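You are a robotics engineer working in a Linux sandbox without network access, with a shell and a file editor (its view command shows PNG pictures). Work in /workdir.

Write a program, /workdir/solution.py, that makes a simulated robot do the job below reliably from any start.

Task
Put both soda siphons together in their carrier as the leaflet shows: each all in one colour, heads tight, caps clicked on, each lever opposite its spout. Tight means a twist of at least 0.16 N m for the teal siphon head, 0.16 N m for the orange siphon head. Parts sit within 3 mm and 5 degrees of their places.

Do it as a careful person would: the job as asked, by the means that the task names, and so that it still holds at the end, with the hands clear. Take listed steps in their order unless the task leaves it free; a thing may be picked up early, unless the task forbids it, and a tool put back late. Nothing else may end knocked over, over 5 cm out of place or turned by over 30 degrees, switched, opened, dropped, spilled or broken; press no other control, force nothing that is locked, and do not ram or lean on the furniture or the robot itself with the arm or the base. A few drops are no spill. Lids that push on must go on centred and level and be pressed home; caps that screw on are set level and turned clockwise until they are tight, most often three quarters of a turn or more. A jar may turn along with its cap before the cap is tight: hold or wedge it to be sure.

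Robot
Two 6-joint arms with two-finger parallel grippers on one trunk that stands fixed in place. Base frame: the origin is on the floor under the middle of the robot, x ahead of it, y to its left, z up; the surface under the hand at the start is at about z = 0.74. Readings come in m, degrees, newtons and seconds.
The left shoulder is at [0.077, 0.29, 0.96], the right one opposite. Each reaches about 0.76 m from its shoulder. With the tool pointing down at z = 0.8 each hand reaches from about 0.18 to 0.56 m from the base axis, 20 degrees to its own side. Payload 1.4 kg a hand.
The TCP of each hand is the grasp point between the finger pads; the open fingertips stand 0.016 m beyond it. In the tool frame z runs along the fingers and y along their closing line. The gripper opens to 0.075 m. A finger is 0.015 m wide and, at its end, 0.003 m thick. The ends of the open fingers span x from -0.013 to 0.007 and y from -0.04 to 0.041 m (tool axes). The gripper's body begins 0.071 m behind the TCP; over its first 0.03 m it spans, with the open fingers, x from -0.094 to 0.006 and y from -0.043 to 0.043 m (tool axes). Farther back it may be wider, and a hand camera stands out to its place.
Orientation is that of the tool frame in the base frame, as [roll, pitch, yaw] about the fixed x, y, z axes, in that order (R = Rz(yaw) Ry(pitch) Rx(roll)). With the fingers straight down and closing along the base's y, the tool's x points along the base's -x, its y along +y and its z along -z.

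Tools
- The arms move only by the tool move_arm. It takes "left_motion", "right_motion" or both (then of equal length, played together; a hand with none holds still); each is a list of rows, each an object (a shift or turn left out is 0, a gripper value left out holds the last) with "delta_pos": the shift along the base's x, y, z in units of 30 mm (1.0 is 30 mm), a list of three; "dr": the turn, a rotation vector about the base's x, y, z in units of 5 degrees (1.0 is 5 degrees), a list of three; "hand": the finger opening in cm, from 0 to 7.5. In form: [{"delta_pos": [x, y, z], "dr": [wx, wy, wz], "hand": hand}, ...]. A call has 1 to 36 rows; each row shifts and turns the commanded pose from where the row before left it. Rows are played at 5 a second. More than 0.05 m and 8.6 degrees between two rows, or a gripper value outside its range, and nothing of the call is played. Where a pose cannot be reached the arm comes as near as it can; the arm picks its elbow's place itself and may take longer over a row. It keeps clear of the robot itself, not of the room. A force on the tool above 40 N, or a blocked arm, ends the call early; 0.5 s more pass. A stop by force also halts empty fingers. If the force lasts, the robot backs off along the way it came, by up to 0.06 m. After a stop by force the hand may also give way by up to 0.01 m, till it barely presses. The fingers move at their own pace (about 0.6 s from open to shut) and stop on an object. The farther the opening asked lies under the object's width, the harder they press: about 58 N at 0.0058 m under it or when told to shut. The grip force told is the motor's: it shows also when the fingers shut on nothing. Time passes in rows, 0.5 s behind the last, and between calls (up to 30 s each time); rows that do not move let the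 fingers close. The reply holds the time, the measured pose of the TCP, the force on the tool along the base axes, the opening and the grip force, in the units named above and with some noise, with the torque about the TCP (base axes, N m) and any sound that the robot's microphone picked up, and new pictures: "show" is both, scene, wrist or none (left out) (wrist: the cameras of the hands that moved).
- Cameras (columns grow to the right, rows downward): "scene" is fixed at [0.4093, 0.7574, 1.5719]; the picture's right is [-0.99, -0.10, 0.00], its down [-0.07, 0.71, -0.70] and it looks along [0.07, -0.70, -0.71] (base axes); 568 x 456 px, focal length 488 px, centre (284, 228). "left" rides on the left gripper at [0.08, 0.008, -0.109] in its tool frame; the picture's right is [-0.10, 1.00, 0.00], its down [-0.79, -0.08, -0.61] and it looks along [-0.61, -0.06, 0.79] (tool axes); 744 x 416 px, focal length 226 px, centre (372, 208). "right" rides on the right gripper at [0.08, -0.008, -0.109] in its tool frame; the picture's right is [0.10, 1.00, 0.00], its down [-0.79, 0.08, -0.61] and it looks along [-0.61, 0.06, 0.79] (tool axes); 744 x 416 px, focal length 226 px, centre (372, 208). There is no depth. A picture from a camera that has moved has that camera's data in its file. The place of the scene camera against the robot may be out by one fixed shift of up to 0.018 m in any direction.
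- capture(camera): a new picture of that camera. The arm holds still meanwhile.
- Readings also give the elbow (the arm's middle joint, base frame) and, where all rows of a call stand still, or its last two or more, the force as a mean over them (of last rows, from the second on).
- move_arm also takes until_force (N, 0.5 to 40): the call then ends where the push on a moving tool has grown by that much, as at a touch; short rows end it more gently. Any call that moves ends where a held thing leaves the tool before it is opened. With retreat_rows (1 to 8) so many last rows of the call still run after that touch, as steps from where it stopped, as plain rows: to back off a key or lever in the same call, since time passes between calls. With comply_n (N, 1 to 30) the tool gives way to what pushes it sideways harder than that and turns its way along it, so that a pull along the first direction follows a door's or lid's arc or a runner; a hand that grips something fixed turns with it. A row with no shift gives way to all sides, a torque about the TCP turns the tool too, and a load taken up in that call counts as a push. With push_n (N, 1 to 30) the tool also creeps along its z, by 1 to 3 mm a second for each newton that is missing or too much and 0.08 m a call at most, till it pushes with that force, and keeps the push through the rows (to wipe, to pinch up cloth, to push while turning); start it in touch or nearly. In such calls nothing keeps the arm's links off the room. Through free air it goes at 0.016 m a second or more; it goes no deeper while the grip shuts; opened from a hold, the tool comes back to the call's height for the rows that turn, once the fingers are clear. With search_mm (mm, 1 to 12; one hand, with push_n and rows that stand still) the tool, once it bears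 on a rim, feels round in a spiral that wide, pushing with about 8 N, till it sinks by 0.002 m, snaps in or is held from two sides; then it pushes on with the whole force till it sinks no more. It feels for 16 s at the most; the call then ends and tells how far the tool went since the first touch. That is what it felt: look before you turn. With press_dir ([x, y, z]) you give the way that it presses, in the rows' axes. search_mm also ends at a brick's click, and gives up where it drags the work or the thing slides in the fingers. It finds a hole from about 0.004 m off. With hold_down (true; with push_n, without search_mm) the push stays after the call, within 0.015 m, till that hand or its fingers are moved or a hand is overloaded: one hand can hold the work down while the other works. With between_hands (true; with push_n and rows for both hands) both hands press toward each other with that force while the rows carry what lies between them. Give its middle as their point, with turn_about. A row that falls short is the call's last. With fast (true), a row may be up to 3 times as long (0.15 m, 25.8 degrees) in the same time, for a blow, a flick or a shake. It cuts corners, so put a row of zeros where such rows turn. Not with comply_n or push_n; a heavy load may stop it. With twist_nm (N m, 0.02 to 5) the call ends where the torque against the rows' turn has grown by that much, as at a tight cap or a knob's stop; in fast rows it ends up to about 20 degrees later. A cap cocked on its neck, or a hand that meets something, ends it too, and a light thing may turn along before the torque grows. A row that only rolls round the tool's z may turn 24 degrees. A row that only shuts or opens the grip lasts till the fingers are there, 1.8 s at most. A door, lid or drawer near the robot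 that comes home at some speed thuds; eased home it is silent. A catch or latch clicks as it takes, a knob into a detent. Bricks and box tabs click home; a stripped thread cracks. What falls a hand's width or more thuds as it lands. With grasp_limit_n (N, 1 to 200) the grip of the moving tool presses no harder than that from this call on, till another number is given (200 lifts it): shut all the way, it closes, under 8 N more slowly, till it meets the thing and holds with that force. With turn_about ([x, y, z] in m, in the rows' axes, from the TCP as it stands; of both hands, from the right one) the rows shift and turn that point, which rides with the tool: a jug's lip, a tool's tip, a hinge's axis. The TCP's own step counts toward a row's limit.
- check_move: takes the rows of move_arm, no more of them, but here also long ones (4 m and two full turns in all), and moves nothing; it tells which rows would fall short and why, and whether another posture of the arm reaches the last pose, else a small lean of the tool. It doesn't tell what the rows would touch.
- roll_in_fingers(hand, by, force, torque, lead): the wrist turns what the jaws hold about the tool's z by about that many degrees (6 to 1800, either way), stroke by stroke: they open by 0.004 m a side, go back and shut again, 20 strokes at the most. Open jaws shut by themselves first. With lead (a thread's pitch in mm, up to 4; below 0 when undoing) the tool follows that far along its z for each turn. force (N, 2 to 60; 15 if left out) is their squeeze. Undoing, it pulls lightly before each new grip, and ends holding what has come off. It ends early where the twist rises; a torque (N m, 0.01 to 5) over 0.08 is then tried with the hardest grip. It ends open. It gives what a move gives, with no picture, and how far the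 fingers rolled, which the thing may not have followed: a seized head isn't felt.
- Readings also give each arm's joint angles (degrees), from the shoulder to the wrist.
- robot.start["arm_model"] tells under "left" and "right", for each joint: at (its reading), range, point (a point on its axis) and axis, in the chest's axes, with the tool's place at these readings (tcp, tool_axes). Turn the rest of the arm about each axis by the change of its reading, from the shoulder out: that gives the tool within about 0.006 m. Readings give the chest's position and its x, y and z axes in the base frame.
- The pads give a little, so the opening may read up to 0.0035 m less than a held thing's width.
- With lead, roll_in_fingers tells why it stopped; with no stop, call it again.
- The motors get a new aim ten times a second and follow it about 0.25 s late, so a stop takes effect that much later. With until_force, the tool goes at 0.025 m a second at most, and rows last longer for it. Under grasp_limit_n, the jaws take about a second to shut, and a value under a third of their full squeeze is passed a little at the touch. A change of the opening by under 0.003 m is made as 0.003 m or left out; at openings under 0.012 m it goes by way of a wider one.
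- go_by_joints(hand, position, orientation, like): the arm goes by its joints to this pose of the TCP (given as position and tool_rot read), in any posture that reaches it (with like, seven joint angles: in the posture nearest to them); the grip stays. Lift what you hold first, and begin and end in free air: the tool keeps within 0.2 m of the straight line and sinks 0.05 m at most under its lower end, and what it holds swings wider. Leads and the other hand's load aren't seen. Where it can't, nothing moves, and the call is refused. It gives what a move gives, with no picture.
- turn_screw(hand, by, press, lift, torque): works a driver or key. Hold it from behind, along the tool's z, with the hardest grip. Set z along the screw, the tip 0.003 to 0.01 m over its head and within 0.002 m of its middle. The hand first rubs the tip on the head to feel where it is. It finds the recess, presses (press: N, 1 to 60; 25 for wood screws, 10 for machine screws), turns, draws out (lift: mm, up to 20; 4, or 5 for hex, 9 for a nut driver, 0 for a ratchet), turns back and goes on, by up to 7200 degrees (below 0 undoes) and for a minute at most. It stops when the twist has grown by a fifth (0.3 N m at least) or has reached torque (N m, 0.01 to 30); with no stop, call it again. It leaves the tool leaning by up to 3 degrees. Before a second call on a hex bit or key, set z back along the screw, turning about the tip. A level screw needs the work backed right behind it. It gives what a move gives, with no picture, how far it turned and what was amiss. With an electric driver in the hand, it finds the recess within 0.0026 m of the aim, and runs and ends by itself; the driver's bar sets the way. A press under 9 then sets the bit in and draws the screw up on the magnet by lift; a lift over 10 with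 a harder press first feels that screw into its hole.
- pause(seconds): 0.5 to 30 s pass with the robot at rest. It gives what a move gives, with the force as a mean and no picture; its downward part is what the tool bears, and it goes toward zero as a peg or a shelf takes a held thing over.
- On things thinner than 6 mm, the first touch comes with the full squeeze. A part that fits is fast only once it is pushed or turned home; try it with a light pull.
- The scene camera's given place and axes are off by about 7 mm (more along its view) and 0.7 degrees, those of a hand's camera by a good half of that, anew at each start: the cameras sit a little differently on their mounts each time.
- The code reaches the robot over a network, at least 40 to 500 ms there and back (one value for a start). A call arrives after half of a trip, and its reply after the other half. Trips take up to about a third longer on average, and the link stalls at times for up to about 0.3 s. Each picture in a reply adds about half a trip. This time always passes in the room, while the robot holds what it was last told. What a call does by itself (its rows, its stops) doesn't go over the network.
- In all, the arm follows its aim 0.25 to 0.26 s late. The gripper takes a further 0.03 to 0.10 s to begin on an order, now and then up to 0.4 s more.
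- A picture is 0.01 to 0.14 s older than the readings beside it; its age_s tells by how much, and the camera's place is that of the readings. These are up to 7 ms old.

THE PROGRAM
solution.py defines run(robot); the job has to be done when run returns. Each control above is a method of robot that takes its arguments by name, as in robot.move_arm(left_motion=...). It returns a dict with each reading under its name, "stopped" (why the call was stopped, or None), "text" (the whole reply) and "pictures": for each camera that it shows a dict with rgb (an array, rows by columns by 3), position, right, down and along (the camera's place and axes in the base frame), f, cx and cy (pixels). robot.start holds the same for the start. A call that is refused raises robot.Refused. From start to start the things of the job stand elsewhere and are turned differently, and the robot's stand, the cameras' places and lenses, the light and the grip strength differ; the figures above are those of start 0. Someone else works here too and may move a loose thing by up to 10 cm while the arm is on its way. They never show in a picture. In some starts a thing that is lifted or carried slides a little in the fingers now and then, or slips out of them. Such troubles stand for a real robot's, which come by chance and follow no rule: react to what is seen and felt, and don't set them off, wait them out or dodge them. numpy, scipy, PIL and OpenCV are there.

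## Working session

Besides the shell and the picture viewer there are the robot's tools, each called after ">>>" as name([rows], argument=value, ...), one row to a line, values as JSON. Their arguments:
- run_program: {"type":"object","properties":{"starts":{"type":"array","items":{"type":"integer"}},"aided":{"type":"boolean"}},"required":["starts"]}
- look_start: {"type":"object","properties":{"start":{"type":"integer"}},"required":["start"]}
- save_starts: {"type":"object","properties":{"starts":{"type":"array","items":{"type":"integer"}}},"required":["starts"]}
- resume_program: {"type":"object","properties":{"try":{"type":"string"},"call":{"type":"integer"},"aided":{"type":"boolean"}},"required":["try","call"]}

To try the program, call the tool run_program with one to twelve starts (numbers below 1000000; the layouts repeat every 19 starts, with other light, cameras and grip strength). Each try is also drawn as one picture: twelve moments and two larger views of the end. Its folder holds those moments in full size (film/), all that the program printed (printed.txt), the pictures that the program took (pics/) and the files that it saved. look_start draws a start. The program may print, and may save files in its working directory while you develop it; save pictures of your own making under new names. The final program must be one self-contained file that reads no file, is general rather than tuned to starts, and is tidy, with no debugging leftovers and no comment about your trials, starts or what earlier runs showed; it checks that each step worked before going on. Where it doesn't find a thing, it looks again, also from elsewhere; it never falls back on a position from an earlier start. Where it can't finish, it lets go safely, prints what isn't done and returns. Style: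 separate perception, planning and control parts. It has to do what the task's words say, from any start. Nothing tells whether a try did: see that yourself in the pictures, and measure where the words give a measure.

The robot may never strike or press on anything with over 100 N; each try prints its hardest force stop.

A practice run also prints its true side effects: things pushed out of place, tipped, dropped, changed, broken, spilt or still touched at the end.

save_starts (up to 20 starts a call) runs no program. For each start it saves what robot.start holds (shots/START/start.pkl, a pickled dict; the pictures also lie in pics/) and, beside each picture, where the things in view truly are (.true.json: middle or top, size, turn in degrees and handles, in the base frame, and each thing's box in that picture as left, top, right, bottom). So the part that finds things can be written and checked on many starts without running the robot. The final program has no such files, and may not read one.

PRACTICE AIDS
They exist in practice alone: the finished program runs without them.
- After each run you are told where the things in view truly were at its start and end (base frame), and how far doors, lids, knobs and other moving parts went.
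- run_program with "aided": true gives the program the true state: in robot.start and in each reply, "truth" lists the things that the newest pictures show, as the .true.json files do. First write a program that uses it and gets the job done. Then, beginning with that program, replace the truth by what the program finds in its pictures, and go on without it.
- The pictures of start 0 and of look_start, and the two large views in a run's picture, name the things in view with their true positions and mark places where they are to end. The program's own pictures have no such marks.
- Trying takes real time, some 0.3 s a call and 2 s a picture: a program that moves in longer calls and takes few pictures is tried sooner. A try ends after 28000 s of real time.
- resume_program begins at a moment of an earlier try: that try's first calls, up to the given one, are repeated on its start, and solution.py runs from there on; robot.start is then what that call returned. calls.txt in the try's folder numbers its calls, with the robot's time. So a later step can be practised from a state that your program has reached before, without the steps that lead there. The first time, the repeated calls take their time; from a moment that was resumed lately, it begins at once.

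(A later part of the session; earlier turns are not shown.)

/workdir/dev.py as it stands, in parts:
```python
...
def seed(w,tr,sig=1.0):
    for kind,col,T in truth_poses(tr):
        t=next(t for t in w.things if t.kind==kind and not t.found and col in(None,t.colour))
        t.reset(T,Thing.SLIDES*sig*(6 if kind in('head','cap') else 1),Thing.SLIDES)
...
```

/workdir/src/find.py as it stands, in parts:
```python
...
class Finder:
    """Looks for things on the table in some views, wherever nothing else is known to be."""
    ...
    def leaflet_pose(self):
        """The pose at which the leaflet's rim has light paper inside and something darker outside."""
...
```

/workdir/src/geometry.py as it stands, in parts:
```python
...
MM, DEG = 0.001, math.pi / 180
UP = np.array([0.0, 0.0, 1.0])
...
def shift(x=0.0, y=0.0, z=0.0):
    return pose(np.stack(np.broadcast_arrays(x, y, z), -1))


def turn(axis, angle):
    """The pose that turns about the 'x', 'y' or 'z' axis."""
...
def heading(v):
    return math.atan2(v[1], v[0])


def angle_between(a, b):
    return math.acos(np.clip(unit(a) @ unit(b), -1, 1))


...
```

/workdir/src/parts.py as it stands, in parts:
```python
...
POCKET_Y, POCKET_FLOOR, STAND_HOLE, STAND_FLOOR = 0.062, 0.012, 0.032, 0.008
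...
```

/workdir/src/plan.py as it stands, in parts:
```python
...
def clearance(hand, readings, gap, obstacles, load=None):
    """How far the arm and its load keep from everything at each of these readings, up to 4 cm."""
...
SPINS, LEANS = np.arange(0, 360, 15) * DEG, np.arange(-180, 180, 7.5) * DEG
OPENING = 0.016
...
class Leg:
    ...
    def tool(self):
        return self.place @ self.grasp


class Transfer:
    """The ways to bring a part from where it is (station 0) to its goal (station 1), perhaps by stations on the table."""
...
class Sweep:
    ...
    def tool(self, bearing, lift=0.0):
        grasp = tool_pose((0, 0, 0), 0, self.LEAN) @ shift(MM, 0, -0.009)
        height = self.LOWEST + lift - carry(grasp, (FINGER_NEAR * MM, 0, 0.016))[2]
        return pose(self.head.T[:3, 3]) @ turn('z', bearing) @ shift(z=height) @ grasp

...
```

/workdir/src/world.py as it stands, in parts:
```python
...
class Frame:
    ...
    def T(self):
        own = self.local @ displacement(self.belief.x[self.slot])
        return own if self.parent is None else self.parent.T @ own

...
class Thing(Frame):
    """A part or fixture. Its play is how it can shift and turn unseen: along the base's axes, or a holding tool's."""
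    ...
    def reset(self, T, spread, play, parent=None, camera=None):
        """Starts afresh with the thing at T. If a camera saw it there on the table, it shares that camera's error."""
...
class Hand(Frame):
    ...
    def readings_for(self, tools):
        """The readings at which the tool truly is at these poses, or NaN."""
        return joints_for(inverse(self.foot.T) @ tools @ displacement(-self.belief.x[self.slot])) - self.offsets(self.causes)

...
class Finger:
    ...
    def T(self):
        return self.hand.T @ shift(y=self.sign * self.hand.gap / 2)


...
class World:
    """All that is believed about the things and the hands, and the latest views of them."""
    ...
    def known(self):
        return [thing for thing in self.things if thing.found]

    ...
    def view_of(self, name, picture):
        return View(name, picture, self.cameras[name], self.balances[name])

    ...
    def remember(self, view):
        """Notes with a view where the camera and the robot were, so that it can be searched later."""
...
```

```bash
cd /workdir && cat > t16.py <<'EOF'
exec(open('/workdir/dev.py').read())
SEAT={'seal':(.148,.035),'tube':(.033,.155),'head':(.145,.05),'pin':(.181,.045),'cap':(.1913,.05)}
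def load(k):
    st=pickle.load(open(f'shots/{k}/start.pkl','rb'));TR={}
    for n in('scene','left','right'):
        for t in json.load(open(f'shots/{k}/pics/000_{n}.true.json'))['things']: TR[t['name'],tuple(t['centre'])]=t
    w=World(st);seed(w,TR.values())
    if not w.leaflet.found:
        V=[w.view_of(n,st['pictures'][n]) for n in w.cameras]
        for v in V: w.remember(v)
        w.leaflet.reset(Finder(w,V).leaflet_pose(),np.zeros(6),Thing.SLIDES)
    return w
def upto(k,kind,idx):
    w=load(k)
    for group in (w.bottles,w.seals,w.tubes,w.heads,w.pins,w.caps):
        if group[0].kind in('seal','tube','pin'): group.sort(key=lambda t:-t.T[1,3])
        for i,part in enumerate(group):
            B=w.carrier.T@shift(0,POCKET_Y*(1-2*i),POCKET_FLOOR);h,rise=SEAT.get(part.kind,(0,.063));G=B@shift(z=h)@turn('z',math.pi)
            if (part.kind,i)==(kind,idx): return w,part,(G[None] if part.kind=='cap' else G@turn('z',SPINS)),rise
            part.reset(G,np.zeros(6),Thing.SLIDES)
def why(T,station,n=6):
    w=T.world;E=np.nonzero(T.station==station)[0];print('  station',station,len(E),'edges');res=[]
    for e in E[np.argsort(T.cost[E])][:150]:
        leg=T.leg(e);R=leg.hand.readings_for(shift(z=np.linspace(0.004,leg.rise,4))@leg.tool)
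        c={t.name:clearance(leg.hand,R,leg.width+OPENING,[(t.shape,t.T,0.01 if t is w.leaflet else 0)]).min() for t in w.known() if t is not T.part}
        c['room']=clearance(leg.hand,R,leg.width+OPENING,[]).min()-1e-6;c['self']=clearance(leg.hand,R,leg.width+OPENING,[(T.part.shape,leg.place,-0.003)]).min()
        m=min(c,key=c.get);res.append((c[m],m,leg))
    for c,m,leg in sorted(res,key=lambda r:-r[0])[:n]: print(f'    {c/MM:.1f} {m}',leg.hand.side,f'lean {math.degrees(math.acos(-leg.grasp[2,2])):.0f} tilt {angle_between(leg.tool[:3,2],-UP)/DEG:.0f} bearing {heading(leg.tool[:2,2])/DEG:.0f}',np.round(leg.hand.readings_for(leg.tool)/DEG))
if __name__=='__main__':
  for k,kind,i,s in ((3,'cap',1,1),(10,'cap',0,1),(3,'head',1,0),(13,'head',1,0),(14,'cap',1,0),(5,'cap',0,0),(8,'head',1,0),(18,'pin',0,0)):
    w,part,goals,rise=upto(k,kind,i)
    print(k,part.name,np.round(part.middle,3),'axis',part.T[:3,2],'x',part.T[:3,0],'carrier',w.carrier.T[:2,3],'leaflet',w.leaflet.T[:2,3],heading(w.leaflet.T[:2,0])/DEG)
    why(Transfer(w,part,goals,(0.045,rise)),s,4)
EOF
python3 t16.py
```

```text
3 orange cap [ 0.47 -0.29  0.75] axis [0. 0. 1.] x [0.63 0.78 0.  ] carrier [0.6  0.07] leaflet [0.77 0.1 ] -6.76844788241227
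  station 1 61 edges
    11.0 self left lean 52 tilt 53 bearing -30 [-28.  41.  66.  20.  -2.  -1.]
    11.0 self left lean 52 tilt 53 bearing -15 [-31.  42.  64.  22.  13.  10.]
    11.0 self right lean 52 tilt 53 bearing 30 [30. 43. 62. 22.  0.  0.]
    11.0 self right lean 60 tilt 60 bearing 30 [30. 38. 77.  5.  0.  0.]
10 teal cap [ 0.45 -0.1   0.75] axis [0. 0. 1.] x [-0.96 -0.29  0.  ] carrier [ 0.6  -0.08] leaflet [0.71 0.05] 1.7113274855239085
  station 1 61 edges
    11.0 self right lean 52 tilt 53 bearing 15 [ 30.  40.  66.  21. -12.  -9.]
    11.0 self right lean 52 tilt 53 bearing 30 [27. 39. 68. 19.  2.  2.]
    11.0 self left lean 60 tilt 60 bearing -30 [-31.  39.  75.   6.   1.   0.]
    11.0 self right lean 60 tilt 60 bearing 30 [27. 35. 81.  3.  3.  2.]
3 orange head [ 0.78 -0.18  0.76] axis [0.63 0.78 0.  ] x [-0.73  0.59 -0.34] carrier [0.6  0.07] leaflet [0.77 0.1 ] -6.76844788241227
  station 0 0 edges
13 orange head [ 0.73 -0.19  0.76] axis [-0.98  0.19  0.  ] x [-0.18 -0.92 -0.34] carrier [ 0.6  -0.03] leaflet [0.84 0.02] -0.8096868130517055
  station 0 7 edges
    1.8 room right lean 52 tilt 49 bearing 26 [  4.  76.  44.  11.  16. -35.]
    -12.8 wood carrier right lean 45 tilt 48 bearing 8 [  9.  72.  50.   8.  -1. -28.]
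    -13.2 wood carrier right lean 45 tilt 55 bearing 19 [  6.  71.  60.  -5.  11. -37.]
    -24.3 wood carrier right lean 38 tilt 53 bearing -19 [ 17.  79.  37.  15. -28. -11.]
14 orange cap [ 0.76 -0.51  0.75] axis [0. 0. 1.] x [-0.59 -0.81  0.  ] carrier [ 0.6  -0.13] leaflet [ 0.77 -0.13] 8.816004145146117
  station 0 0 edges
5 teal cap [ 0.64 -0.15  0.75] axis [0. 0. 1.] x [-0.95  0.31  0.  ] carrier [0.6  0.07] leaflet [0.71 0.18] 9.274370381250773
  station 0 17 edges
    -8.0 brown stand right lean 30 tilt 30 bearing 12 [15. 66. 53. 29. -2. -3.]
    -8.0 brown stand right lean 30 tilt 30 bearing -3 [ 17.  68.  51.  32. -10. -17.]
    -8.0 brown stand right lean 30 tilt 30 bearing -18 [ 18.  71.  43.  40. -17. -32.]
    -9.3 brown stand right lean 45 tilt 45 bearing -33 [ 22.  66.  59.  25. -36. -46.]
8 orange head [ 0.64 -0.01  0.76] axis [-0.  1.  0.] x [-0.94 -0.   -0.34] carrier [0.6  0.17] leaflet [0.8  0.15] -12.727208951772825
  station 0 23 edges
    -1.1 room right lean 105 tilt 38 bearing 25 [  22.   68.   60.   13.    2. -108.]
    -1.1 room right lean 113 tilt 41 bearing 36 [  19.   69.   61.    9.   11. -106.]
    -6.4 orange cap right lean 120 tilt 45 bearing 45 [  17.   71.   60.    6.   19. -105.]
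    -12.3 room right lean 128 tilt 49 bearing 53 [  15.   75.   58.    4.   28. -104.]
18 brass pin [ 0.71 -0.13  0.76] axis [0. 0. 1.] x [ 0.97 -0.24  0.  ] carrier [ 0.6  -0.13] leaflet [ 0.77 -0.12] -2.8723348755226734
  station 0 4 edges
    -28.4 wood carrier right lean 52 tilt 53 bearing 1 [ 18.  71.  51.   5. -13. -10.]
    -36.2 orange head right lean 52 tilt 53 bearing 16 [15. 70. 55.  2.  1.  1.]
    -36.2 teal head right lean 52 tilt 53 bearing -14 [ 20.  77.  38.  17. -27. -23.]
    -50.6 orange head right lean 52 tilt 53 bearing 31 [12. 72. 50.  6. 15. 12.]
```

```bash
cd /workdir && ls -la . src && wc -l src/*.py && cat build.py sub.py
```

```text
.:
total 87148
drwxr-xr-x 10 agent agent     4096 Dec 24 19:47 .
drwxr-xr-x 22 root  root      4096 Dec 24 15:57 ..
drwxr-xr-x  2 agent agent     4096 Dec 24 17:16 __pycache__
-rw-r--r--  1 agent agent      346 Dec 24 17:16 build.py
-rw-r--r--  1 agent agent       48 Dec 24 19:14 dev.json
-rw-r--r--  1 agent agent     3765 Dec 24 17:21 dev.py
-rw-r--r--  1 agent agent      813 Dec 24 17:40 e1.py
-rw-r--r--  1 agent agent     1242 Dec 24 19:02 e10.py
-rw-r--r--  1 agent agent      475 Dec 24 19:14 e11.py
-rw-r--r--  1 agent agent      102 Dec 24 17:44 e2.py
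-rw-r--r--  1 agent agent      964 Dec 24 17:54 e3.py
-rw-r--r--  1 agent agent     1686 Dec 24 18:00 e4.py
-rw-r--r--  1 agent agent     1442 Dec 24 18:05 e5.py
-rw-r--r--  1 agent agent     2053 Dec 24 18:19 e6.py
-rw-r--r--  1 agent agent     2327 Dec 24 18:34 e7.py
-rw-r--r--  1 agent agent     1130 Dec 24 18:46 e8.py
-rw-r--r--  1 agent agent     1765 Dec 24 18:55 e9.py
-rw-r--r--  1 agent agent     2564 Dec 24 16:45 fitshape.py
-rw-r--r--  1 agent agent      382 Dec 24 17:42 g.py
-rw-r--r--  1 agent agent      717 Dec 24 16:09 mont.py
drwxr-xr-x  4 agent agent     4096 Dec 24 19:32 old
drwxr-xr-x  2 agent agent     4096 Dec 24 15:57 pics
-rw-r--r--  1 agent agent     1314 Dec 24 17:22 refit.py
-rw-r--r--  1 agent agent      654 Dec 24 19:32 reg.py
drwxr-xr-x 28 agent agent     4096 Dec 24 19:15 runs
drwxr-xr-x 21 agent agent     4096 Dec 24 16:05 shots
-rw-r--r--  1 agent agent   103390 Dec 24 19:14 solution.py
drwxr-xr-x  2 agent agent     4096 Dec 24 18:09 src
drwxr-xr-x  3 agent agent     4096 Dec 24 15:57 start0
-rw-r--r--  1 agent agent      435 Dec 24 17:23 sub.py
-rw-r--r--  1 agent agent     1230 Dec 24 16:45 t1.py
-rw-r--r--  1 agent agent      512 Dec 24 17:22 t10.py
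-rw-r--r--  1 agent agent      474 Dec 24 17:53 t11.py
-rw-r--r--  1 agent agent      505 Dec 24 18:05 t12.py
-rw-r--r--  1 agent agent      546 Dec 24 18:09 t13.py
-rw-r--r--  1 agent agent      894 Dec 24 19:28 t14.py
-rw-r--r--  1 agent agent      687 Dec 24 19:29 t15.py
-rw-r--r--  1 agent agent     2480 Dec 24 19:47 t16.py
-rw-r--r--  1 agent agent      757 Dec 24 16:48 t2.py
-rw-r--r--  1 agent agent     1398 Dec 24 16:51 t3.py
-rw-r--r--  1 agent agent      856 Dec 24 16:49 t4.py
-rw-r--r--  1 agent agent     2224 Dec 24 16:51 t5.py
-rw-r--r--  1 agent agent     1906 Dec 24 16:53 t6.py
-rw-r--r--  1 agent agent     2546 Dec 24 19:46 t7.py
-rw-r--r--  1 agent agent     1067 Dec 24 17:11 t8.py
-rw-r--r--  1 agent agent      394 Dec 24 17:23 t9.py
drwxr-xr-x  2 agent agent     4096 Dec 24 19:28 v
-rw-r--r--  1 agent agent      663 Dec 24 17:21 v.py
-rw-r--r--  1 agent agent 88933738 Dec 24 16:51 views0.pkl

src:
total 140
drwxr-xr-x  2 agent agent  4096 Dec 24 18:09 .
drwxr-xr-x 10 agent agent  4096 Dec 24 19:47 ..
-rw-r--r--  1 agent agent  9874 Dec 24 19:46 control.py
-rw-r--r--  1 agent agent  8350 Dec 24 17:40 debug.py
-rw-r--r--  1 agent agent  8645 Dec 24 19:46 find.py
-rw-r--r--  1 agent agent  6854 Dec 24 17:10 geometry.py
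-rw-r--r--  1 agent agent 15565 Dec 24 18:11 job.py
-rw-r--r--  1 agent agent  4122 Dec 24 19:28 parts.py
-rw-r--r--  1 agent agent 18484 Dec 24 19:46 plan.py
-rw-r--r--  1 agent agent  7198 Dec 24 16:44 shapes.py
-rw-r--r--  1 agent agent  9982 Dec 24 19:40 view.py
-rw-r--r--  1 agent agent 20803 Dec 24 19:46 world.py
   182 src/control.py
   130 src/debug.py
   133 src/find.py
   184 src/geometry.py
   313 src/job.py
    66 src/parts.py
   340 src/plan.py
   139 src/shapes.py
   175 src/view.py
   404 src/world.py
  2066 total
import sys,json
N='geometry shapes parts view world find plan control job'.split()
final=sys.argv[1:]==['final']
if not final:
    N.append('debug');json.dump({a.split('=')[0]:a.split('=')[1] for a in sys.argv[1:]},open('/workdir/dev.json','w'))
open('/workdir/solution.py','w').write('\n\n'.join(open(f'/workdir/src/{n}.py').read() for n in N))
import os
os.chdir('/workdir')
def sub(fn,a,b,cnt=1):
    fn=fn if '/' in fn else f'src/{fn}.py'
    s=open(fn).read()
    assert a in s,(fn,a)
    open(fn,'w').write(s.replace(a,b,cnt))
def span_sub(fn,a,b,new):
    """replace from the start of a up to (not including) b"""
    fn=fn if '/' in fn else f'src/{fn}.py'
    s=open(fn).read();i=s.index(a);j=len(s) if b is None else s.index(b,i+1)
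    open(fn,'w').write(s[:i]+new+s[j:])
```

```bash
cd /workdir && cat src/geometry.py src/shapes.py src/parts.py
```

```text
"""Puts two soda siphons together in their carrier, step by step as the leaflet shows.

Models      rigid poses, the arms' kinematics, and the shapes of the parts and the hands
Perception  one joint estimate of the things' poses and the arms' errors, fitted to every picture
Planning    grasps, places to take hold anew, viewpoints and free paths
Control     moves that allow for soft, sticking joints
The job     the leaflet's steps, each checked before the next

Lengths are in metres (outlines of shapes in millimetres) and angles in radians.
"""
import functools
import itertools
import math

import cv2
import numpy as np
from scipy import ndimage
from scipy.linalg import block_diag
from scipy.sparse.csgraph import dijkstra
from scipy.spatial import ConvexHull
from scipy.spatial.transform import Rotation

MM, DEG = 0.001, math.pi / 180
UP = np.array([0.0, 0.0, 1.0])
TABLE = 0.74
norm = np.linalg.norm


# ======================================================================================
# Models: poses
# ======================================================================================

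def unit(v):
    return np.asarray(v, float) / (norm(v, axis=-1, keepdims=True) + 1e-12)


def wrap(angle):
    return (angle + math.pi) % (2 * math.pi) - math.pi


def pose(p=(0, 0, 0), R=np.eye(3)):
    """A 4 x 4 pose, or an array of them."""
    T = np.zeros(np.broadcast_shapes(np.shape(p)[:-1], np.shape(R)[:-2]) + (4, 4))
    T[..., :3, :3], T[..., :3, 3], T[..., 3, 3] = R, p, 1
    return T


def shift(x=0.0, y=0.0, z=0.0):
    return pose(np.stack(np.broadcast_arrays(x, y, z), -1))


def turn(axis, angle):
    """The pose that turns about the 'x', 'y' or 'z' axis."""
    i, j = {'x': (1, 2), 'y': (2, 0), 'z': (0, 1)}[axis]
    T = np.tile(np.eye(4), np.shape(angle) + (1, 1))
    T[..., i, i] = T[..., j, j] = np.cos(angle)
    T[..., j, i], T[..., i, j] = np.sin(angle), -np.sin(angle)
    return T


def inverse(T):
    R = np.swapaxes(T[..., :3, :3], -1, -2)
    return pose(-(R @ T[..., :3, 3:])[..., 0], R)


def carry(T, points):
    """One point or a list of points, moved by one pose or by each of an array of poses."""
    points = np.asarray(points, float)
    return points @ np.swapaxes(T[..., :3, :3], -1, -2) + (T[..., None, :3, 3] if points.ndim > 1 else T[..., :3, 3])


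def displacement(twist):
    return pose(twist[:3], Rotation.from_rotvec(twist[3:]).as_matrix())


def rotation_vector(T):
    return Rotation.from_matrix(T[..., :3, :3]).as_rotvec()


def adjoint(T):
    """Takes a twist (shift, turn) from the frame T to the frame that T is given in."""
    A = np.zeros((6, 6))
    A[:3, :3] = A[3:, 3:] = T[:3, :3]
    A[:3, 3:] = np.cross(T[:3, 3], T[:3, :3].T).T
    return A


def about(point, T):
    """The motion T, made about a point instead of the origin."""
    return pose(point) @ T @ pose(-np.asarray(point))


def along(a, b):
    """A pose at a whose z axis points to b."""
    z = unit(np.subtract(b, a))
    x = unit(np.cross([0, 1, 0] if abs(z[1]) < 0.9 else [1, 0, 0], z))
    return pose(a, np.column_stack([x, np.cross(z, x), z]))


def between(A, B, fractions):
    """Poses on the straight way from A to B."""
    t = np.asarray(fractions, float)[:, None]
    R = Rotation.from_rotvec(t * rotation_vector(B @ inverse(A))).as_matrix() @ A[:3, :3]
    return pose(A[:3, 3] * (1 - t) + B[:3, 3] * t, R)


def mismatch(A, B):
    """The shift and the turn that take the pose A to B."""
    return np.concatenate([B[..., :3, 3] - A[..., :3, 3], rotation_vector(B @ inverse(A))], -1)


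def heading(v):
    return math.atan2(v[1], v[0])


def angle_between(a, b):
    return math.acos(np.clip(unit(a) @ unit(b), -1, 1))


# ======================================================================================
# Models: kinematics of one arm, in the frame of its foot
# ======================================================================================

FEET = {'left': (0.06, 0.3, 0.96), 'right': (0.06, -0.3, 0.96)}
SHOULDER, UPPER_ARM, FOREARM, WRIST = 0.02, 0.264, (0.245, 0.06), 0.074
WRIST_TO_TOOL = turn('y', math.pi) @ shift(0.044, 0, 0.1663)
JOINT_LOW = np.array([-140, -88, 28, -88, -88, -118]) * DEG
JOINT_HIGH = np.array([140, 118, 175, 88, 88, 118]) * DEG


def tool_pose(point, bearing, tilt, roll=0.0):
    """The fingers lean by `tilt` from straight down toward `bearing` and are rolled about themselves."""
    return pose(point) @ turn('z', bearing) @ turn('y', math.pi - np.asarray(tilt)) @ turn('z', roll)


def joint_frames(q):
    """The frames of the six joints and, last, of the tool."""
    q = np.moveaxis(q, -1, 0)
    steps = [turn('z', q[0]), shift(x=SHOULDER) @ turn('y', q[1]), shift(z=UPPER_ARM) @ turn('y', q[2] - math.pi / 2),
             shift(FOREARM[0], 0, FOREARM[1]) @ turn('y', q[3] - math.pi / 2), shift(z=-WRIST) @ turn('x', q[4]),
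             turn('z', q[5]), WRIST_TO_TOOL]
    return np.stack(list(itertools.accumulate(steps, np.matmul)), -3)


def forward(q):
    return joint_frames(q)[..., 6, :, :]


def joint_axes(frames):
    return frames[range(6), :3, [2, 1, 1, 1, 0, 2]]


def joint_twists(frames, point):
    """How a point on the tool shifts and turns for each joint's turn, as columns."""
    axes = joint_axes(frames)
    return np.hstack([np.cross(axes, point - frames[:6, :3, 3]), axes]).T


def joints_for(T):
    """The joint angles that put the tool at T, or NaN where it is out of reach."""
    W = T @ inverse(WRIST_TO_TOOL)
    x, y, z = np.moveaxis(W[..., :3, 3], -1, 0)
    yaw = np.arctan2(y, x)
    c, s = np.cos(yaw)[..., None], np.sin(yaw)[..., None]
    ahead, aside = c * W[..., 0, :3] + s * W[..., 1, :3], c * W[..., 1, :3] - s * W[..., 0, :3]
    pitch = np.arctan2(ahead[..., 2], W[..., 2, 2])
    r, h = np.hypot(x, y) - SHOULDER + WRIST * np.sin(pitch), z + WRIST * np.cos(pitch)
    fore = math.hypot(*FOREARM)
    cosine = (r * r + h * h - UPPER_ARM ** 2 - fore ** 2) / (2 * UPPER_ARM * fore)
    bend = np.arccos(np.where(abs(cosine) <= 1, cosine, np.nan))
    shoulder = np.arctan2(r, h) - np.arctan2(fore * np.sin(bend), UPPER_ARM + fore * cosine)
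    elbow = bend + math.pi / 2 - math.atan2(*FOREARM)
    return np.stack([yaw, shoulder, elbow, wrap(pitch + math.pi - shoulder - elbow),
                     -np.arcsin(aside[..., 2].clip(-1, 1)), np.arctan2(aside[..., 0], aside[..., 1])], -1)


def weight_torques(q):
    """About what the arm's own weight puts on each joint, in N m."""
    frames = joint_frames(q)
    at = frames[:, :3, 3]
    middles = np.array([at[0], (at[1] + at[2]) / 2, (at[2] + at[3]) / 2, (at[3] + at[4]) / 2, at[4],
                        carry(frames[6], (-0.039, 0, -0.086))])
    weights = np.outer([0, 1.3, 1.0, 0.45, 0.35, 0.6], -9.81 * UP)
    return np.array([axis @ np.cross(middles[j:] - at[j], weights[j:]).sum(0) for j, axis in enumerate(joint_axes(frames))])
# ======================================================================================
# Models: shapes
# ======================================================================================
# A solid has edges (both ends, and the normals of the two faces that meet there), points
# on its skin, convex pieces that make up its silhouette, and a signed distance.

class Lathe:
    """A solid of revolution; the profile runs anticlockwise through (radius, height) in mm."""
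    CELL = 0.4 * MM

    def __init__(self, colour, profile, place=np.eye(4), sides=48):
        self.colour, self.back = colour, inverse(place)
        starts = np.array(profile, float) * MM
        ends = np.roll(starts, -1, 0)
        normals = unit((ends - starts)[:, ::-1] * [1, -1])
        step = 2 * math.pi / sides
        round_ = np.arange(sides) * step

        def spin(v, angles):
            return np.column_stack([v[0] * np.cos(angles), v[0] * np.sin(angles), np.full(len(angles), v[1])])

        edges, skin, self.pieces = [], [], []
        for a, b, normal, before in zip(starts, ends, normals, np.roll(normals, 1, 0)):
            if max(a[0], b[0]) == 0:
                continue
            cuts = np.linspace(a, b, 2 + int(norm(b - a) / 0.012))
            edges += [[spin(s, round_), spin(e, round_), spin(normal, round_ - step / 2), spin(normal, round_ + step / 2)]
                      for s, e in zip(cuts, cuts[1:])]
            if a[0] > 0:
                edges.append([spin(a, round_), spin(a, round_ + step), spin(before, round_ + step / 2), spin(normal, round_ + step / 2)])
            skin += [spin(s, np.linspace(0, 2 * math.pi, max(2, int(s[0] * 1300)))[1:])
                     for s in np.linspace(a, b, 2 + int(norm(b - a) / 0.006))[:-1]]
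            if b[1] > a[1]:
                self.pieces.append(carry(place, np.vstack([spin(a, round_[::2]), spin(b, round_[::2])])))
        edges = np.concatenate(edges, 1)
        self.edges = np.concatenate([carry(place, edges[:2]), edges[2:] @ place[:3, :3].T])
        self.skin = carry(place, np.vstack(skin))
        self.low = starts[:, 1].min() - 0.03
        self.table = self.tabulate(starts, ends)

    def tabulate(self, starts, ends):
        r, z = np.meshgrid(np.arange(1e-7, starts[:, 0].max() + 0.03, self.CELL),
                           np.arange(self.low + 1e-7, starts[:, 1].max() + 0.03, self.CELL), indexing='ij')
        grid = np.stack([r, z], -1)
        gap, inside = np.full(r.shape, 9.0), np.zeros(r.shape, bool)
        for a, b in zip(starts, ends):
            if max(a[0], b[0]) > 0:
                t = np.clip((grid - a) @ (b - a) / ((b - a) @ (b - a)), 0, 1)
                gap = np.minimum(gap, norm(grid - a - t[..., None] * (b - a), axis=-1))
                if a[1] != b[1]:
                    inside ^= ((a[1] > z) != (b[1] > z)) & (r < a[0] + (z - a[1]) * (b[0] - a[0]) / (b[1] - a[1]))
        return np.where(inside, -gap, gap)

    def distance(self, points):
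        X = carry(self.back, points)
        i, j = np.hypot(X[..., 0], X[..., 1]) / self.CELL, (X[..., 2] - self.low) / self.CELL
        row, column = np.minimum(i, self.table.shape[0] - 1), np.clip(j, 0, self.table.shape[1] - 1)
        return self.table[(row + 0.5).astype(int), (column + 0.5).astype(int)] + 0.8 * self.CELL * np.hypot(i - row, j - column)


class Hull:
    """A convex solid, given by its corners in mm."""

    def __init__(self, colour, corners, place=np.eye(4)):
        corners = carry(place, np.array(corners, float) * MM)
        hull = ConvexHull(corners)
        self.colour, self.pieces = colour, [corners]
        self.planes = np.unique(hull.equations.round(6), axis=0)
        edges, skin = [], []
        for i, (face, neighbours) in enumerate(zip(hull.simplices, hull.neighbors)):
            n = 1 + int(norm(corners[face] - corners[np.roll(face, 1)], axis=1).max() / 0.005)
            skin += [corners[face].T @ [u, v, n - u - v] / n for u in range(n + 1) for v in range(n + 1 - u)]
            for k, j in enumerate(neighbours):
                n1, n2 = hull.equations[[i, j], :3]
                if j > i and n1 @ n2 < 0.99999:
                    a, b = corners[np.delete(face, k)]
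                    cuts = np.linspace(a, b, 2 + int(norm(b - a) / 0.012))
                    edges += [[s, e, n1, n2] for s, e in zip(cuts, cuts[1:])]
        self.edges = np.array(edges).transpose(1, 0, 2)
        self.skin = np.vstack([corners, thin_out(np.array(skin), 0.004)])

    def distance(self, points):
        return (points @ self.planes[:, :3].T + self.planes[:, 3]).max(-1)


def thin_out(points, cell):
    return points[np.unique((points / cell).round(), axis=0, return_index=True)[1]]


def box(colour, xs, ys, zs, place=np.eye(4)):
    return Hull(colour, list(itertools.product(xs, ys, zs)), place)


def rod(colour, a, b, radius):
    length = norm(np.subtract(b, a))
    return Lathe(colour, [(0, 0), (radius, 0), (radius, length), (0, length)], along(np.multiply(a, MM), np.multiply(b, MM)), 16)


class Shape:
    """Solids, less hollows that are open at the top."""

    def __init__(self, solids, hollows=()):
        self.solids, self.hollows = solids, hollows
        edges = []
        for solid in solids:
            middles = solid.edges[:2].mean(0)
            buried = [other.distance(middles) < 0.2 * MM for other in solids if other is not solid]
            edges.append(solid.edges[:, ~np.any(buried, 0)] if buried else solid.edges)
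        for hollow in hollows:
            rim = hollow.edges[:, (hollow.edges[2, :, 2] > 0.99) ^ (hollow.edges[3, :, 2] > 0.99)]
            rim[2:, :, :2] *= -1
            edges.append(rim)
        self.edges = np.concatenate(edges, 1)
        self.colours = np.array([solid.colour for solid, own in zip([*solids, *hollows], edges) for _ in own[0]])
        skin = np.vstack([solid.skin for solid in solids])
        self.skin = skin[self.distance(skin) > -MM]
        self.middle = (self.skin.min(0) + self.skin.max(0)) / 2
        self.radius = norm(self.skin - self.middle, axis=1).max() + MM

    def distance(self, points):
        gap = np.min([solid.distance(points) for solid in self.solids], 0)
        for hollow in self.hollows:
            gap = np.maximum(gap, -hollow.distance(np.minimum(points, [9, 9, hollow.skin[:, 2].max() - 0.01])))
        return gap

    def hides(self, points, eye, margin=0.0):
        """Which of the points the shape hides from the eye, all in its own frame."""
        length, rays = norm(eye - points, axis=1), unit(eye - points)
        nearest = ((self.middle - points) * rays).sum(1)
        chord = np.sqrt(np.maximum((self.radius + margin) ** 2 - norm(self.middle - points, axis=1) ** 2 + nearest ** 2, 0))
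        t, end = np.maximum(nearest - chord, 0), np.minimum(nearest + chord, length)
        hidden = np.zeros(len(points), bool)
        todo = np.nonzero(t < end)[0]
        while len(todo):
            gap = self.distance(points[todo] + rays[todo] * t[todo, None]) - np.minimum(margin, 0.2 * t[todo])
            hidden[todo[gap < 0]] = True
            t[todo] += np.maximum(gap, 2 * MM)
            todo = todo[(gap >= 0) & (t[todo] < end[todo])]
        return hidden
# ======================================================================================
# Models: the parts and the robot
# ======================================================================================

POCKET_Y, POCKET_FLOOR, STAND_HOLE, STAND_FLOOR = 0.062, 0.012, 0.032, 0.008
PROFILES = {
    'bottle': [(0, 0), (35.2, 0), (37.9, 3), (37.9, 78), (37, 87), (34, 95), (28.5, 102), (20.7, 108), (15.8, 114), (15.8, 138),
               (14.7, 139), (14.7, 153.6), (14, 155), (9.2, 155), (9.2, 10), (0, 10)],
    'seal': [(4.5, 0), (7.5, 0), (8.7, 2), (8.7, 7), (13.5, 7), (13.5, 15), (5.8, 15), (4.5, 13.5)],
    'tube': [(0, 0), (4, 0), (4, 130), (9, 130), (9, 142), (0, 142)],
    'head': [(15.4, 0), (20.6, 0), (20.6, 30.9), (17.7, 35.5), (16.6, 37.8), (16.6, 46.3), (12.6, 46.3), (12.6, 55.8), (6.5, 55.8),
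             (6.5, 37), (15.4, 37)],
    'pin': [(0, 0), (5.2, 0), (5.8, 1.1), (5.8, 21.4), (7.8, 21.4), (7.8, 30.9), (7.4, 32), (0, 32)],
    'cap': [(13, 0), (16.8, 0), (16.8, 22.2), (11.9, 27.1), (0, 27.1), (0, 23), (13, 23)],
}
SPOUT = [(17, 0, 32.8), (30.7, 0, 32.8), (44.5, 0, 25.6), (47.3, 0, 15.7)]
LEVER = [(-13, 20.1), (-30.7, 21.1), (-45.5, 12.5)]
LEAFLET = (420, 297, 27)
# How a part can rest on the table, the usual way first: its lean from upright, and the turns about its own axis that go with it.
RESTS = {'carrier': [(0, None)], 'stand': [(0, None)], 'bottle': [(0, None), (90, [0])], 'seal': [(0, None), (180, None), (90, [0])],
         'tube': [(87.8, [0])], 'head': [(90, [75, -75]), (107, [69, -69]), (0, None)], 'pin': [(0, None), (180, None), (85, [0])],
         'cap': [(0, None), (180, None), (90, [105, -105])]}
ROUND = ('bottle', 'seal', 'tube', 'pin')


def part_shape(kind, colour):
    """A part stands on z = 0; a head's spout points along x, and a cap's lever the other way."""
    if kind == 'carrier':
        pockets = [Lathe(colour, [(0, 12), (39.4, 12), (39.4, 45), (0, 45)], shift(y=y)) for y in (POCKET_Y, -POCKET_Y)]
        return Shape([box(colour, (-55, 55), (-122, 122), (0, 45))], pockets)
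    if kind == 'stand':
        return Shape([box(colour, (-55, 55), (-35, 35), (0, 8)), box(colour, (-55, 55), (-20, 20), (8, 58))])
    if kind == 'leaflet':
        w, h, lean = LEAFLET
        return Shape([box(colour, (0, 4), (-w / 2, w / 2), (0, h), turn('y', lean * DEG))])
    solids = [Lathe(colour, PROFILES[kind])]
    if kind == 'head':
        solids += [rod('steel', a, b, 3.1) for a, b in zip(SPOUT, SPOUT[1:])]
    if kind == 'cap':
        solids += [Hull('steel', [(x, y, z + t) for x, z in ends for y in (-5, 5) for t in (0, 3)]) for ends in zip(LEVER, LEVER[1:])]
    return Shape(solids)


def resting(shape, lean, spin=0.0):
    """The pose of a shape that rests on the table, with the middle of its axis over the origin."""
    T = turn('y', lean * DEG) @ turn('z', spin * DEG) @ shift(z=-shape.middle[2])
    return shift(z=TABLE - carry(T, shape.solids[0].skin)[:, 2].min()) @ T


# Cuts through a finger: z, the far edge's x, and the thickness at the near and the far edge.
FINGER = [(16, -4.4, 2.2, 2.2), (12, -9.7, 3, 3), (-11, -27, 7.05, 4), (-27, -40, 13.7, 7), (-40, -57, 19, 12), (-51, -82, 23.5, 18)]
FINGER_NEAR = 6.2


def finger_shape(sign):
    cuts = [[(x, sign * y, z) for x, thick in ((FINGER_NEAR, near), (far_x, far)) for y in (0, thick)] for z, far_x, near, far in FINGER]
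    return Shape([Hull('black', a + b) for a, b in zip(cuts, cuts[1:])] + [box('black', (-88, 6), (0, sign * 23.5), (-68, -51))])


FINGERS = {sign: finger_shape(sign) for sign in (1, -1)}
PALM = Shape([box('black', (-94, 6), (-46, 46), (-101, -62)), rod('black', (-44, 0, -200), (-44, 0, -101), 32)])
CAMERA_BODY = Shape([box('black', (66, 100), (-22, 22), (-130, -97)), rod('black', (-20, 0, -135), (80, 0, -125), 9)])
# The arm's links as rods: the joint that carries one, its ends and its radius.
RODS = [(1, (0, 0, 20), (0, 0, 300), 48), (2, (-25, 0, 58), (245, 0, 60), 40), (3, (0, 0, -100), (0, 0, 30), 40),
        (3, (0, 0, -74), (85, 0, -74), 34)]
LINKS = [(joint, Shape([rod('black', a, b, radius)])) for joint, a, b, radius in RODS]
```

```bash
cd /workdir && cat src/view.py
```

```text
# ======================================================================================
# Perception: pictures
# ======================================================================================

GREYS = ('white', 'steel')
# The hues and the saturations of the coloured materials: lowest, highest, and how softly each range ends.
TINTS = {'teal': ((160, 198, 8), (0.3, 9, 0.15)), 'red': ((-10, 12, 4), (0.33, 9, 0.15)),
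         'orange': ((12, 28, 4), (0.55, 9, 0.12)), 'brown': ((15, 28, 4), (0.28, 0.6, 0.1)),
         'wood': ((27, 62, 4), (0.2, 0.68, 0.1)), 'brass': ((29, 55, 4), (0.35, 9, 0.15))}


def band(x, low, high, soft):
    return np.clip(np.minimum(x - low, high - x) / soft + 0.5, 0, 1)


def sample(image, pixels):
    pixels = pixels.astype(np.float32)
    return cv2.remap(image, pixels[..., 0], pixels[..., 1], cv2.INTER_LINEAR, borderMode=cv2.BORDER_REPLICATE).astype(np.float32)


def grey_balance(picture):
    """The colour cast of a camera."""
    rgb = cv2.GaussianBlur(np.asarray(picture['rgb'], np.float32), (0, 0), 0.7)
    top, low = rgb.max(2), rgb.min(2)
    greys = np.vstack([rgb[(top - low < 0.3 * top) & (top > 100) & (top < 245)], np.ones(3)])
    return np.median(greys / greys.mean(1, keepdims=True), 0).astype(np.float32)


def camera_pose(picture):
    axes = np.column_stack([picture[name] for name in ('right', 'down', 'along')])
    return pose(picture['position'], Rotation.from_matrix(axes).as_matrix())


class View:
    """One picture, with masks from 0 to 255 for how much its pixels look like each material, and its camera's pose T."""

    def __init__(self, name, picture, camera, balance):
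        self.name, self.camera, self.T, self.robot_cover = name, camera, camera.T, None
        self.f, self.centre = picture['f'], np.array([picture['cx'], picture['cy']]) - 0.5
        self.rgb = np.asarray(picture['rgb'], np.uint8)
        self.size = np.array(self.rgb.shape[1::-1])
        smooth = cv2.GaussianBlur(self.rgb.astype(np.float32), (0, 0), 0.7) / balance
        hue, sat, val = cv2.split(cv2.cvtColor(smooth, cv2.COLOR_RGB2HSV))
        hue = (hue + 60) % 360 - 60
        warm_hue = hue - np.clip(val - 140, 0, 130) * 0.07  # warm colours turn yellow where they are bright
        masks = {colour: band(hue if colour in ('teal', 'red') else warm_hue, *hues) * band(sat, *sats) * band(sat * val, 12, 999, 8)
                 for colour, (hues, sats) in TINTS.items()}
        masks['steel'] = band(sat, -1, 0.25, 0.1) * band(val, 0, 999, 30)
        masks['white'] = masks['steel'] * band(val, 70, 999, 30)
        masks['black'] = band(val, -99, 100, 30) * band(sat * val, -99, 16, 8)
        self.masks = {colour: (255 * mask).astype(np.uint8) for colour, mask in masks.items()}
        self.light = np.minimum(val * (sat < 0.3), 255).astype(np.uint8)

    def project(self, points):
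        """Pixels and depths of points."""
        P = (points - self.T[:3, 3]) @ self.T[:3, :3]
        return self.centre + self.f * P[..., :2] / np.maximum(P[..., 2:], 1e-3), P[..., 2]

    def shows(self, pixels, depths, margin=3):
        return (depths > 0.02) & (pixels > margin).all(-1) & (pixels < self.size - 1 - margin).all(-1)

    def at_height(self, pixel, z):
        """The point at height z that lies behind a pixel."""
        ray = self.T[:3, :3] @ np.append((pixel - self.centre) / self.f, 1)
        return self.T[:3, 3] + ray * (z - self.T[2, 3]) / min(ray[2], -1e-3)

    def paint(self, image, solids, T, corner=(0, 0), scale=1, value=255):
        """Draws the silhouettes of solids into an image that starts at the pixel `corner`."""
        for piece in (piece for solid in solids for piece in solid.pieces):
            pixels, depths = self.project(carry(T, piece))
            if (depths > 0.02).sum() > 2:
                pixels = ((pixels[depths > 0.02] + 0.5 - corner) * scale - 0.5).clip(-9999, 9999)
                cv2.fillConvexPoly(image, cv2.convexHull((pixels * 16).astype(np.int32)), value, cv2.LINE_8, 4)


class Outline:
    """Points on those edges of a shape that face a view, with their normals in the picture."""

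    def __init__(self, view, shape, T, count=200):
        a, b, n1, n2 = shape.edges
        sight = unit(carry(inverse(T), view.T[:3, 3]) - (a + b) / 2)
        facing1, facing2 = (n1 * sight).sum(1), (n2 * sight).sum(1)
        rim = (facing1 > 0) != (facing2 > 0)
        edges = np.nonzero(rim | (np.minimum(facing1, facing2) > 0.15) & ((n1 * n2).sum(1) < 0.5))[0]
        (first, z1), (last, z2) = view.project(carry(T, a[edges])), view.project(carry(T, b[edges]))
        lengths = norm(last - first, axis=1) * (view.shows(first, z1, -9) & view.shows(last, z2, -9))
        ends = np.cumsum(lengths)
        self.spacing = max(1.5, lengths.sum() / count)
        stations = np.arange(self.spacing / 2, lengths.sum(), self.spacing)
        k = np.searchsorted(ends, stations)
        t, edges = ((stations - ends[k]) / lengths[k] + 1)[:, None], edges[k]
        self.local = a[edges] * (1 - t) + b[edges] * t
        self.lifted = carry(T, self.local + 0.8 * MM * unit(n1[edges] + n2[edges]))
        self.pixels, depths = view.project(carry(T, self.local))
        self.normals = unit((last - first)[k][:, ::-1] * [1, -1])
        self.normals *= np.where(((view.project(self.lifted)[0] - self.pixels) * self.normals).sum(1) < 0, -1, 1)[:, None]
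        self.rim, self.colours = rim[edges], shape.colours[edges]
        self.deep = 0.7 * np.minimum(norm(self.local[:, :2], axis=1), 0.025) * view.f / np.maximum(depths, 0.02)
        self.keep(view.shows(self.pixels, depths))

    def __len__(self):
        return len(self.local)

    def keep(self, chosen):
        for name in ('local', 'lifted', 'pixels', 'normals', 'rim', 'colours', 'deep'):
            setattr(self, name, getattr(self, name)[chosen])

    def slopes(self, view, T):
        """How far the points have moved along their normals, and how they move on with a twist of the shape."""
        points = carry(T, self.local)
        pixels, depths = view.project(points)
        gain = np.column_stack([self.normals * view.f, ((view.centre - pixels) * self.normals).sum(1)])
        gain = gain / np.maximum(depths, 0.02)[:, None] @ view.T[:3, :3].T
        return ((pixels - self.pixels) * self.normals).sum(1), np.hstack([gain, np.cross(points, gain)])

    def across(self, offsets):
        return self.pixels[:, None] + self.normals[:, None] * offsets[..., None]

    def material(self, view, offsets):
        """How much the picture looks like the shape's own material at offsets along the normals."""
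        pixels = self.across(offsets)
        found = np.zeros(pixels.shape[:2], np.float32)
        for colour in set(self.colours):
            found[self.colours == colour] = sample(view.masks[colour], pixels[self.colours == colour]) / 255
        return found

    def within(self, view, offsets):
        """The same just inside these offsets or, as rims mirror other colours, well inside them."""
        near = np.maximum(self.material(view, offsets - 1.5), self.material(view, offsets - 2.5))
        return np.maximum(near, 0.6 * self.material(view, offsets - self.deep[:, None]))

    def contrast(self, view, offsets):
        """How sharply the colour changes across the outline, at evenly spaced offsets."""
        tangents = self.normals[:, None, ::-1] * [1, -1]
        strips = sum(sample(view.rgb, self.across(offsets) + tangents * t) for t in (-1, 0, 1)) / 3
        change = 2 * ndimage.gaussian_filter1d(strips, 1.3, axis=1, order=1, mode='nearest')
        grey = change.mean(2, keepdims=True)
        return np.sqrt(((change - grey) ** 2).sum(2) + 0.5 * grey[..., 0] ** 2)

    def seek_colour(self, view, reach):
        """Offsets to where the material ends, within each point's reach in pixels, and how clear they are."""
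        offsets = np.arange(-int(reach.max()) - 5, int(reach.max()) + 6.0)
        drop = ndimage.correlate1d(self.material(view, offsets), np.array([1, 1, 1, 0, -1, -1, -1]) / 3, mode='nearest')
        drop *= np.minimum(ndimage.maximum_filter1d(self.contrast(view, offsets), 5) / 12, 1)
        best = (drop * nearness(offsets, reach)).argmax(1)
        clear = drop[np.arange(len(self)), best] * self.rim * ~np.isin(self.colours, GREYS)
        return offsets[best], np.where(clear > 0.4, clear, 0)

    def seek_edge(self, view, reach):
        """Offsets, to a fraction of a pixel, to the sharpest change of colour within reach, and how clear they are."""
        offsets = np.arange(-int(reach.max()) - 4, int(reach.max()) + 4.1, 0.5)
        size, within, without = self.contrast(view, offsets), self.within(view, offsets), self.material(view, offsets + 2)
        peak = (size >= np.roll(size, 1, 1)) & (size > np.roll(size, -1, 1))
        worth = np.sqrt(size) * peak * (0.15 + within) * (1 - 0.4 * without) * nearness(offsets, reach)
        i, best = np.arange(len(self)), worth.argmax(1).clip(1, len(offsets) - 2)
        left, middle, right = size[i, best - 1], size[i, best], size[i, best + 1]
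        found = offsets[best] + 0.25 * (right - left) / np.maximum(2 * middle - left - right, 1e-6)
        clear = np.clip((middle - 2.5) / 8, 0, 1) * (worth[i, best] > 0) * (within[i, best] > 0.3)
        return np.where(clear > 0, found, 0), clear


def nearness(offsets, reach):
    t = offsets / reach[:, None]
    return np.exp(-0.85 * t * t) * (abs(t) <= 1)


def drop_hidden(view, outlines, bodies):
    """Takes those points out of the outlines that one of the (shape, pose, margin) bodies hides."""
    points = np.vstack([np.zeros((0, 3))] + [outline.lifted for outline in outlines])
    seen = np.ones(len(points), bool)
    for shape, T, margin in bodies:
        back = inverse(T)
        seen[seen] = ~shape.hides(carry(back, points[seen]), carry(back, view.T[:3, 3]), margin)
    for outline, own in zip(outlines, np.split(seen, np.cumsum([len(outline) for outline in outlines]))):
        outline.keep(own)
```

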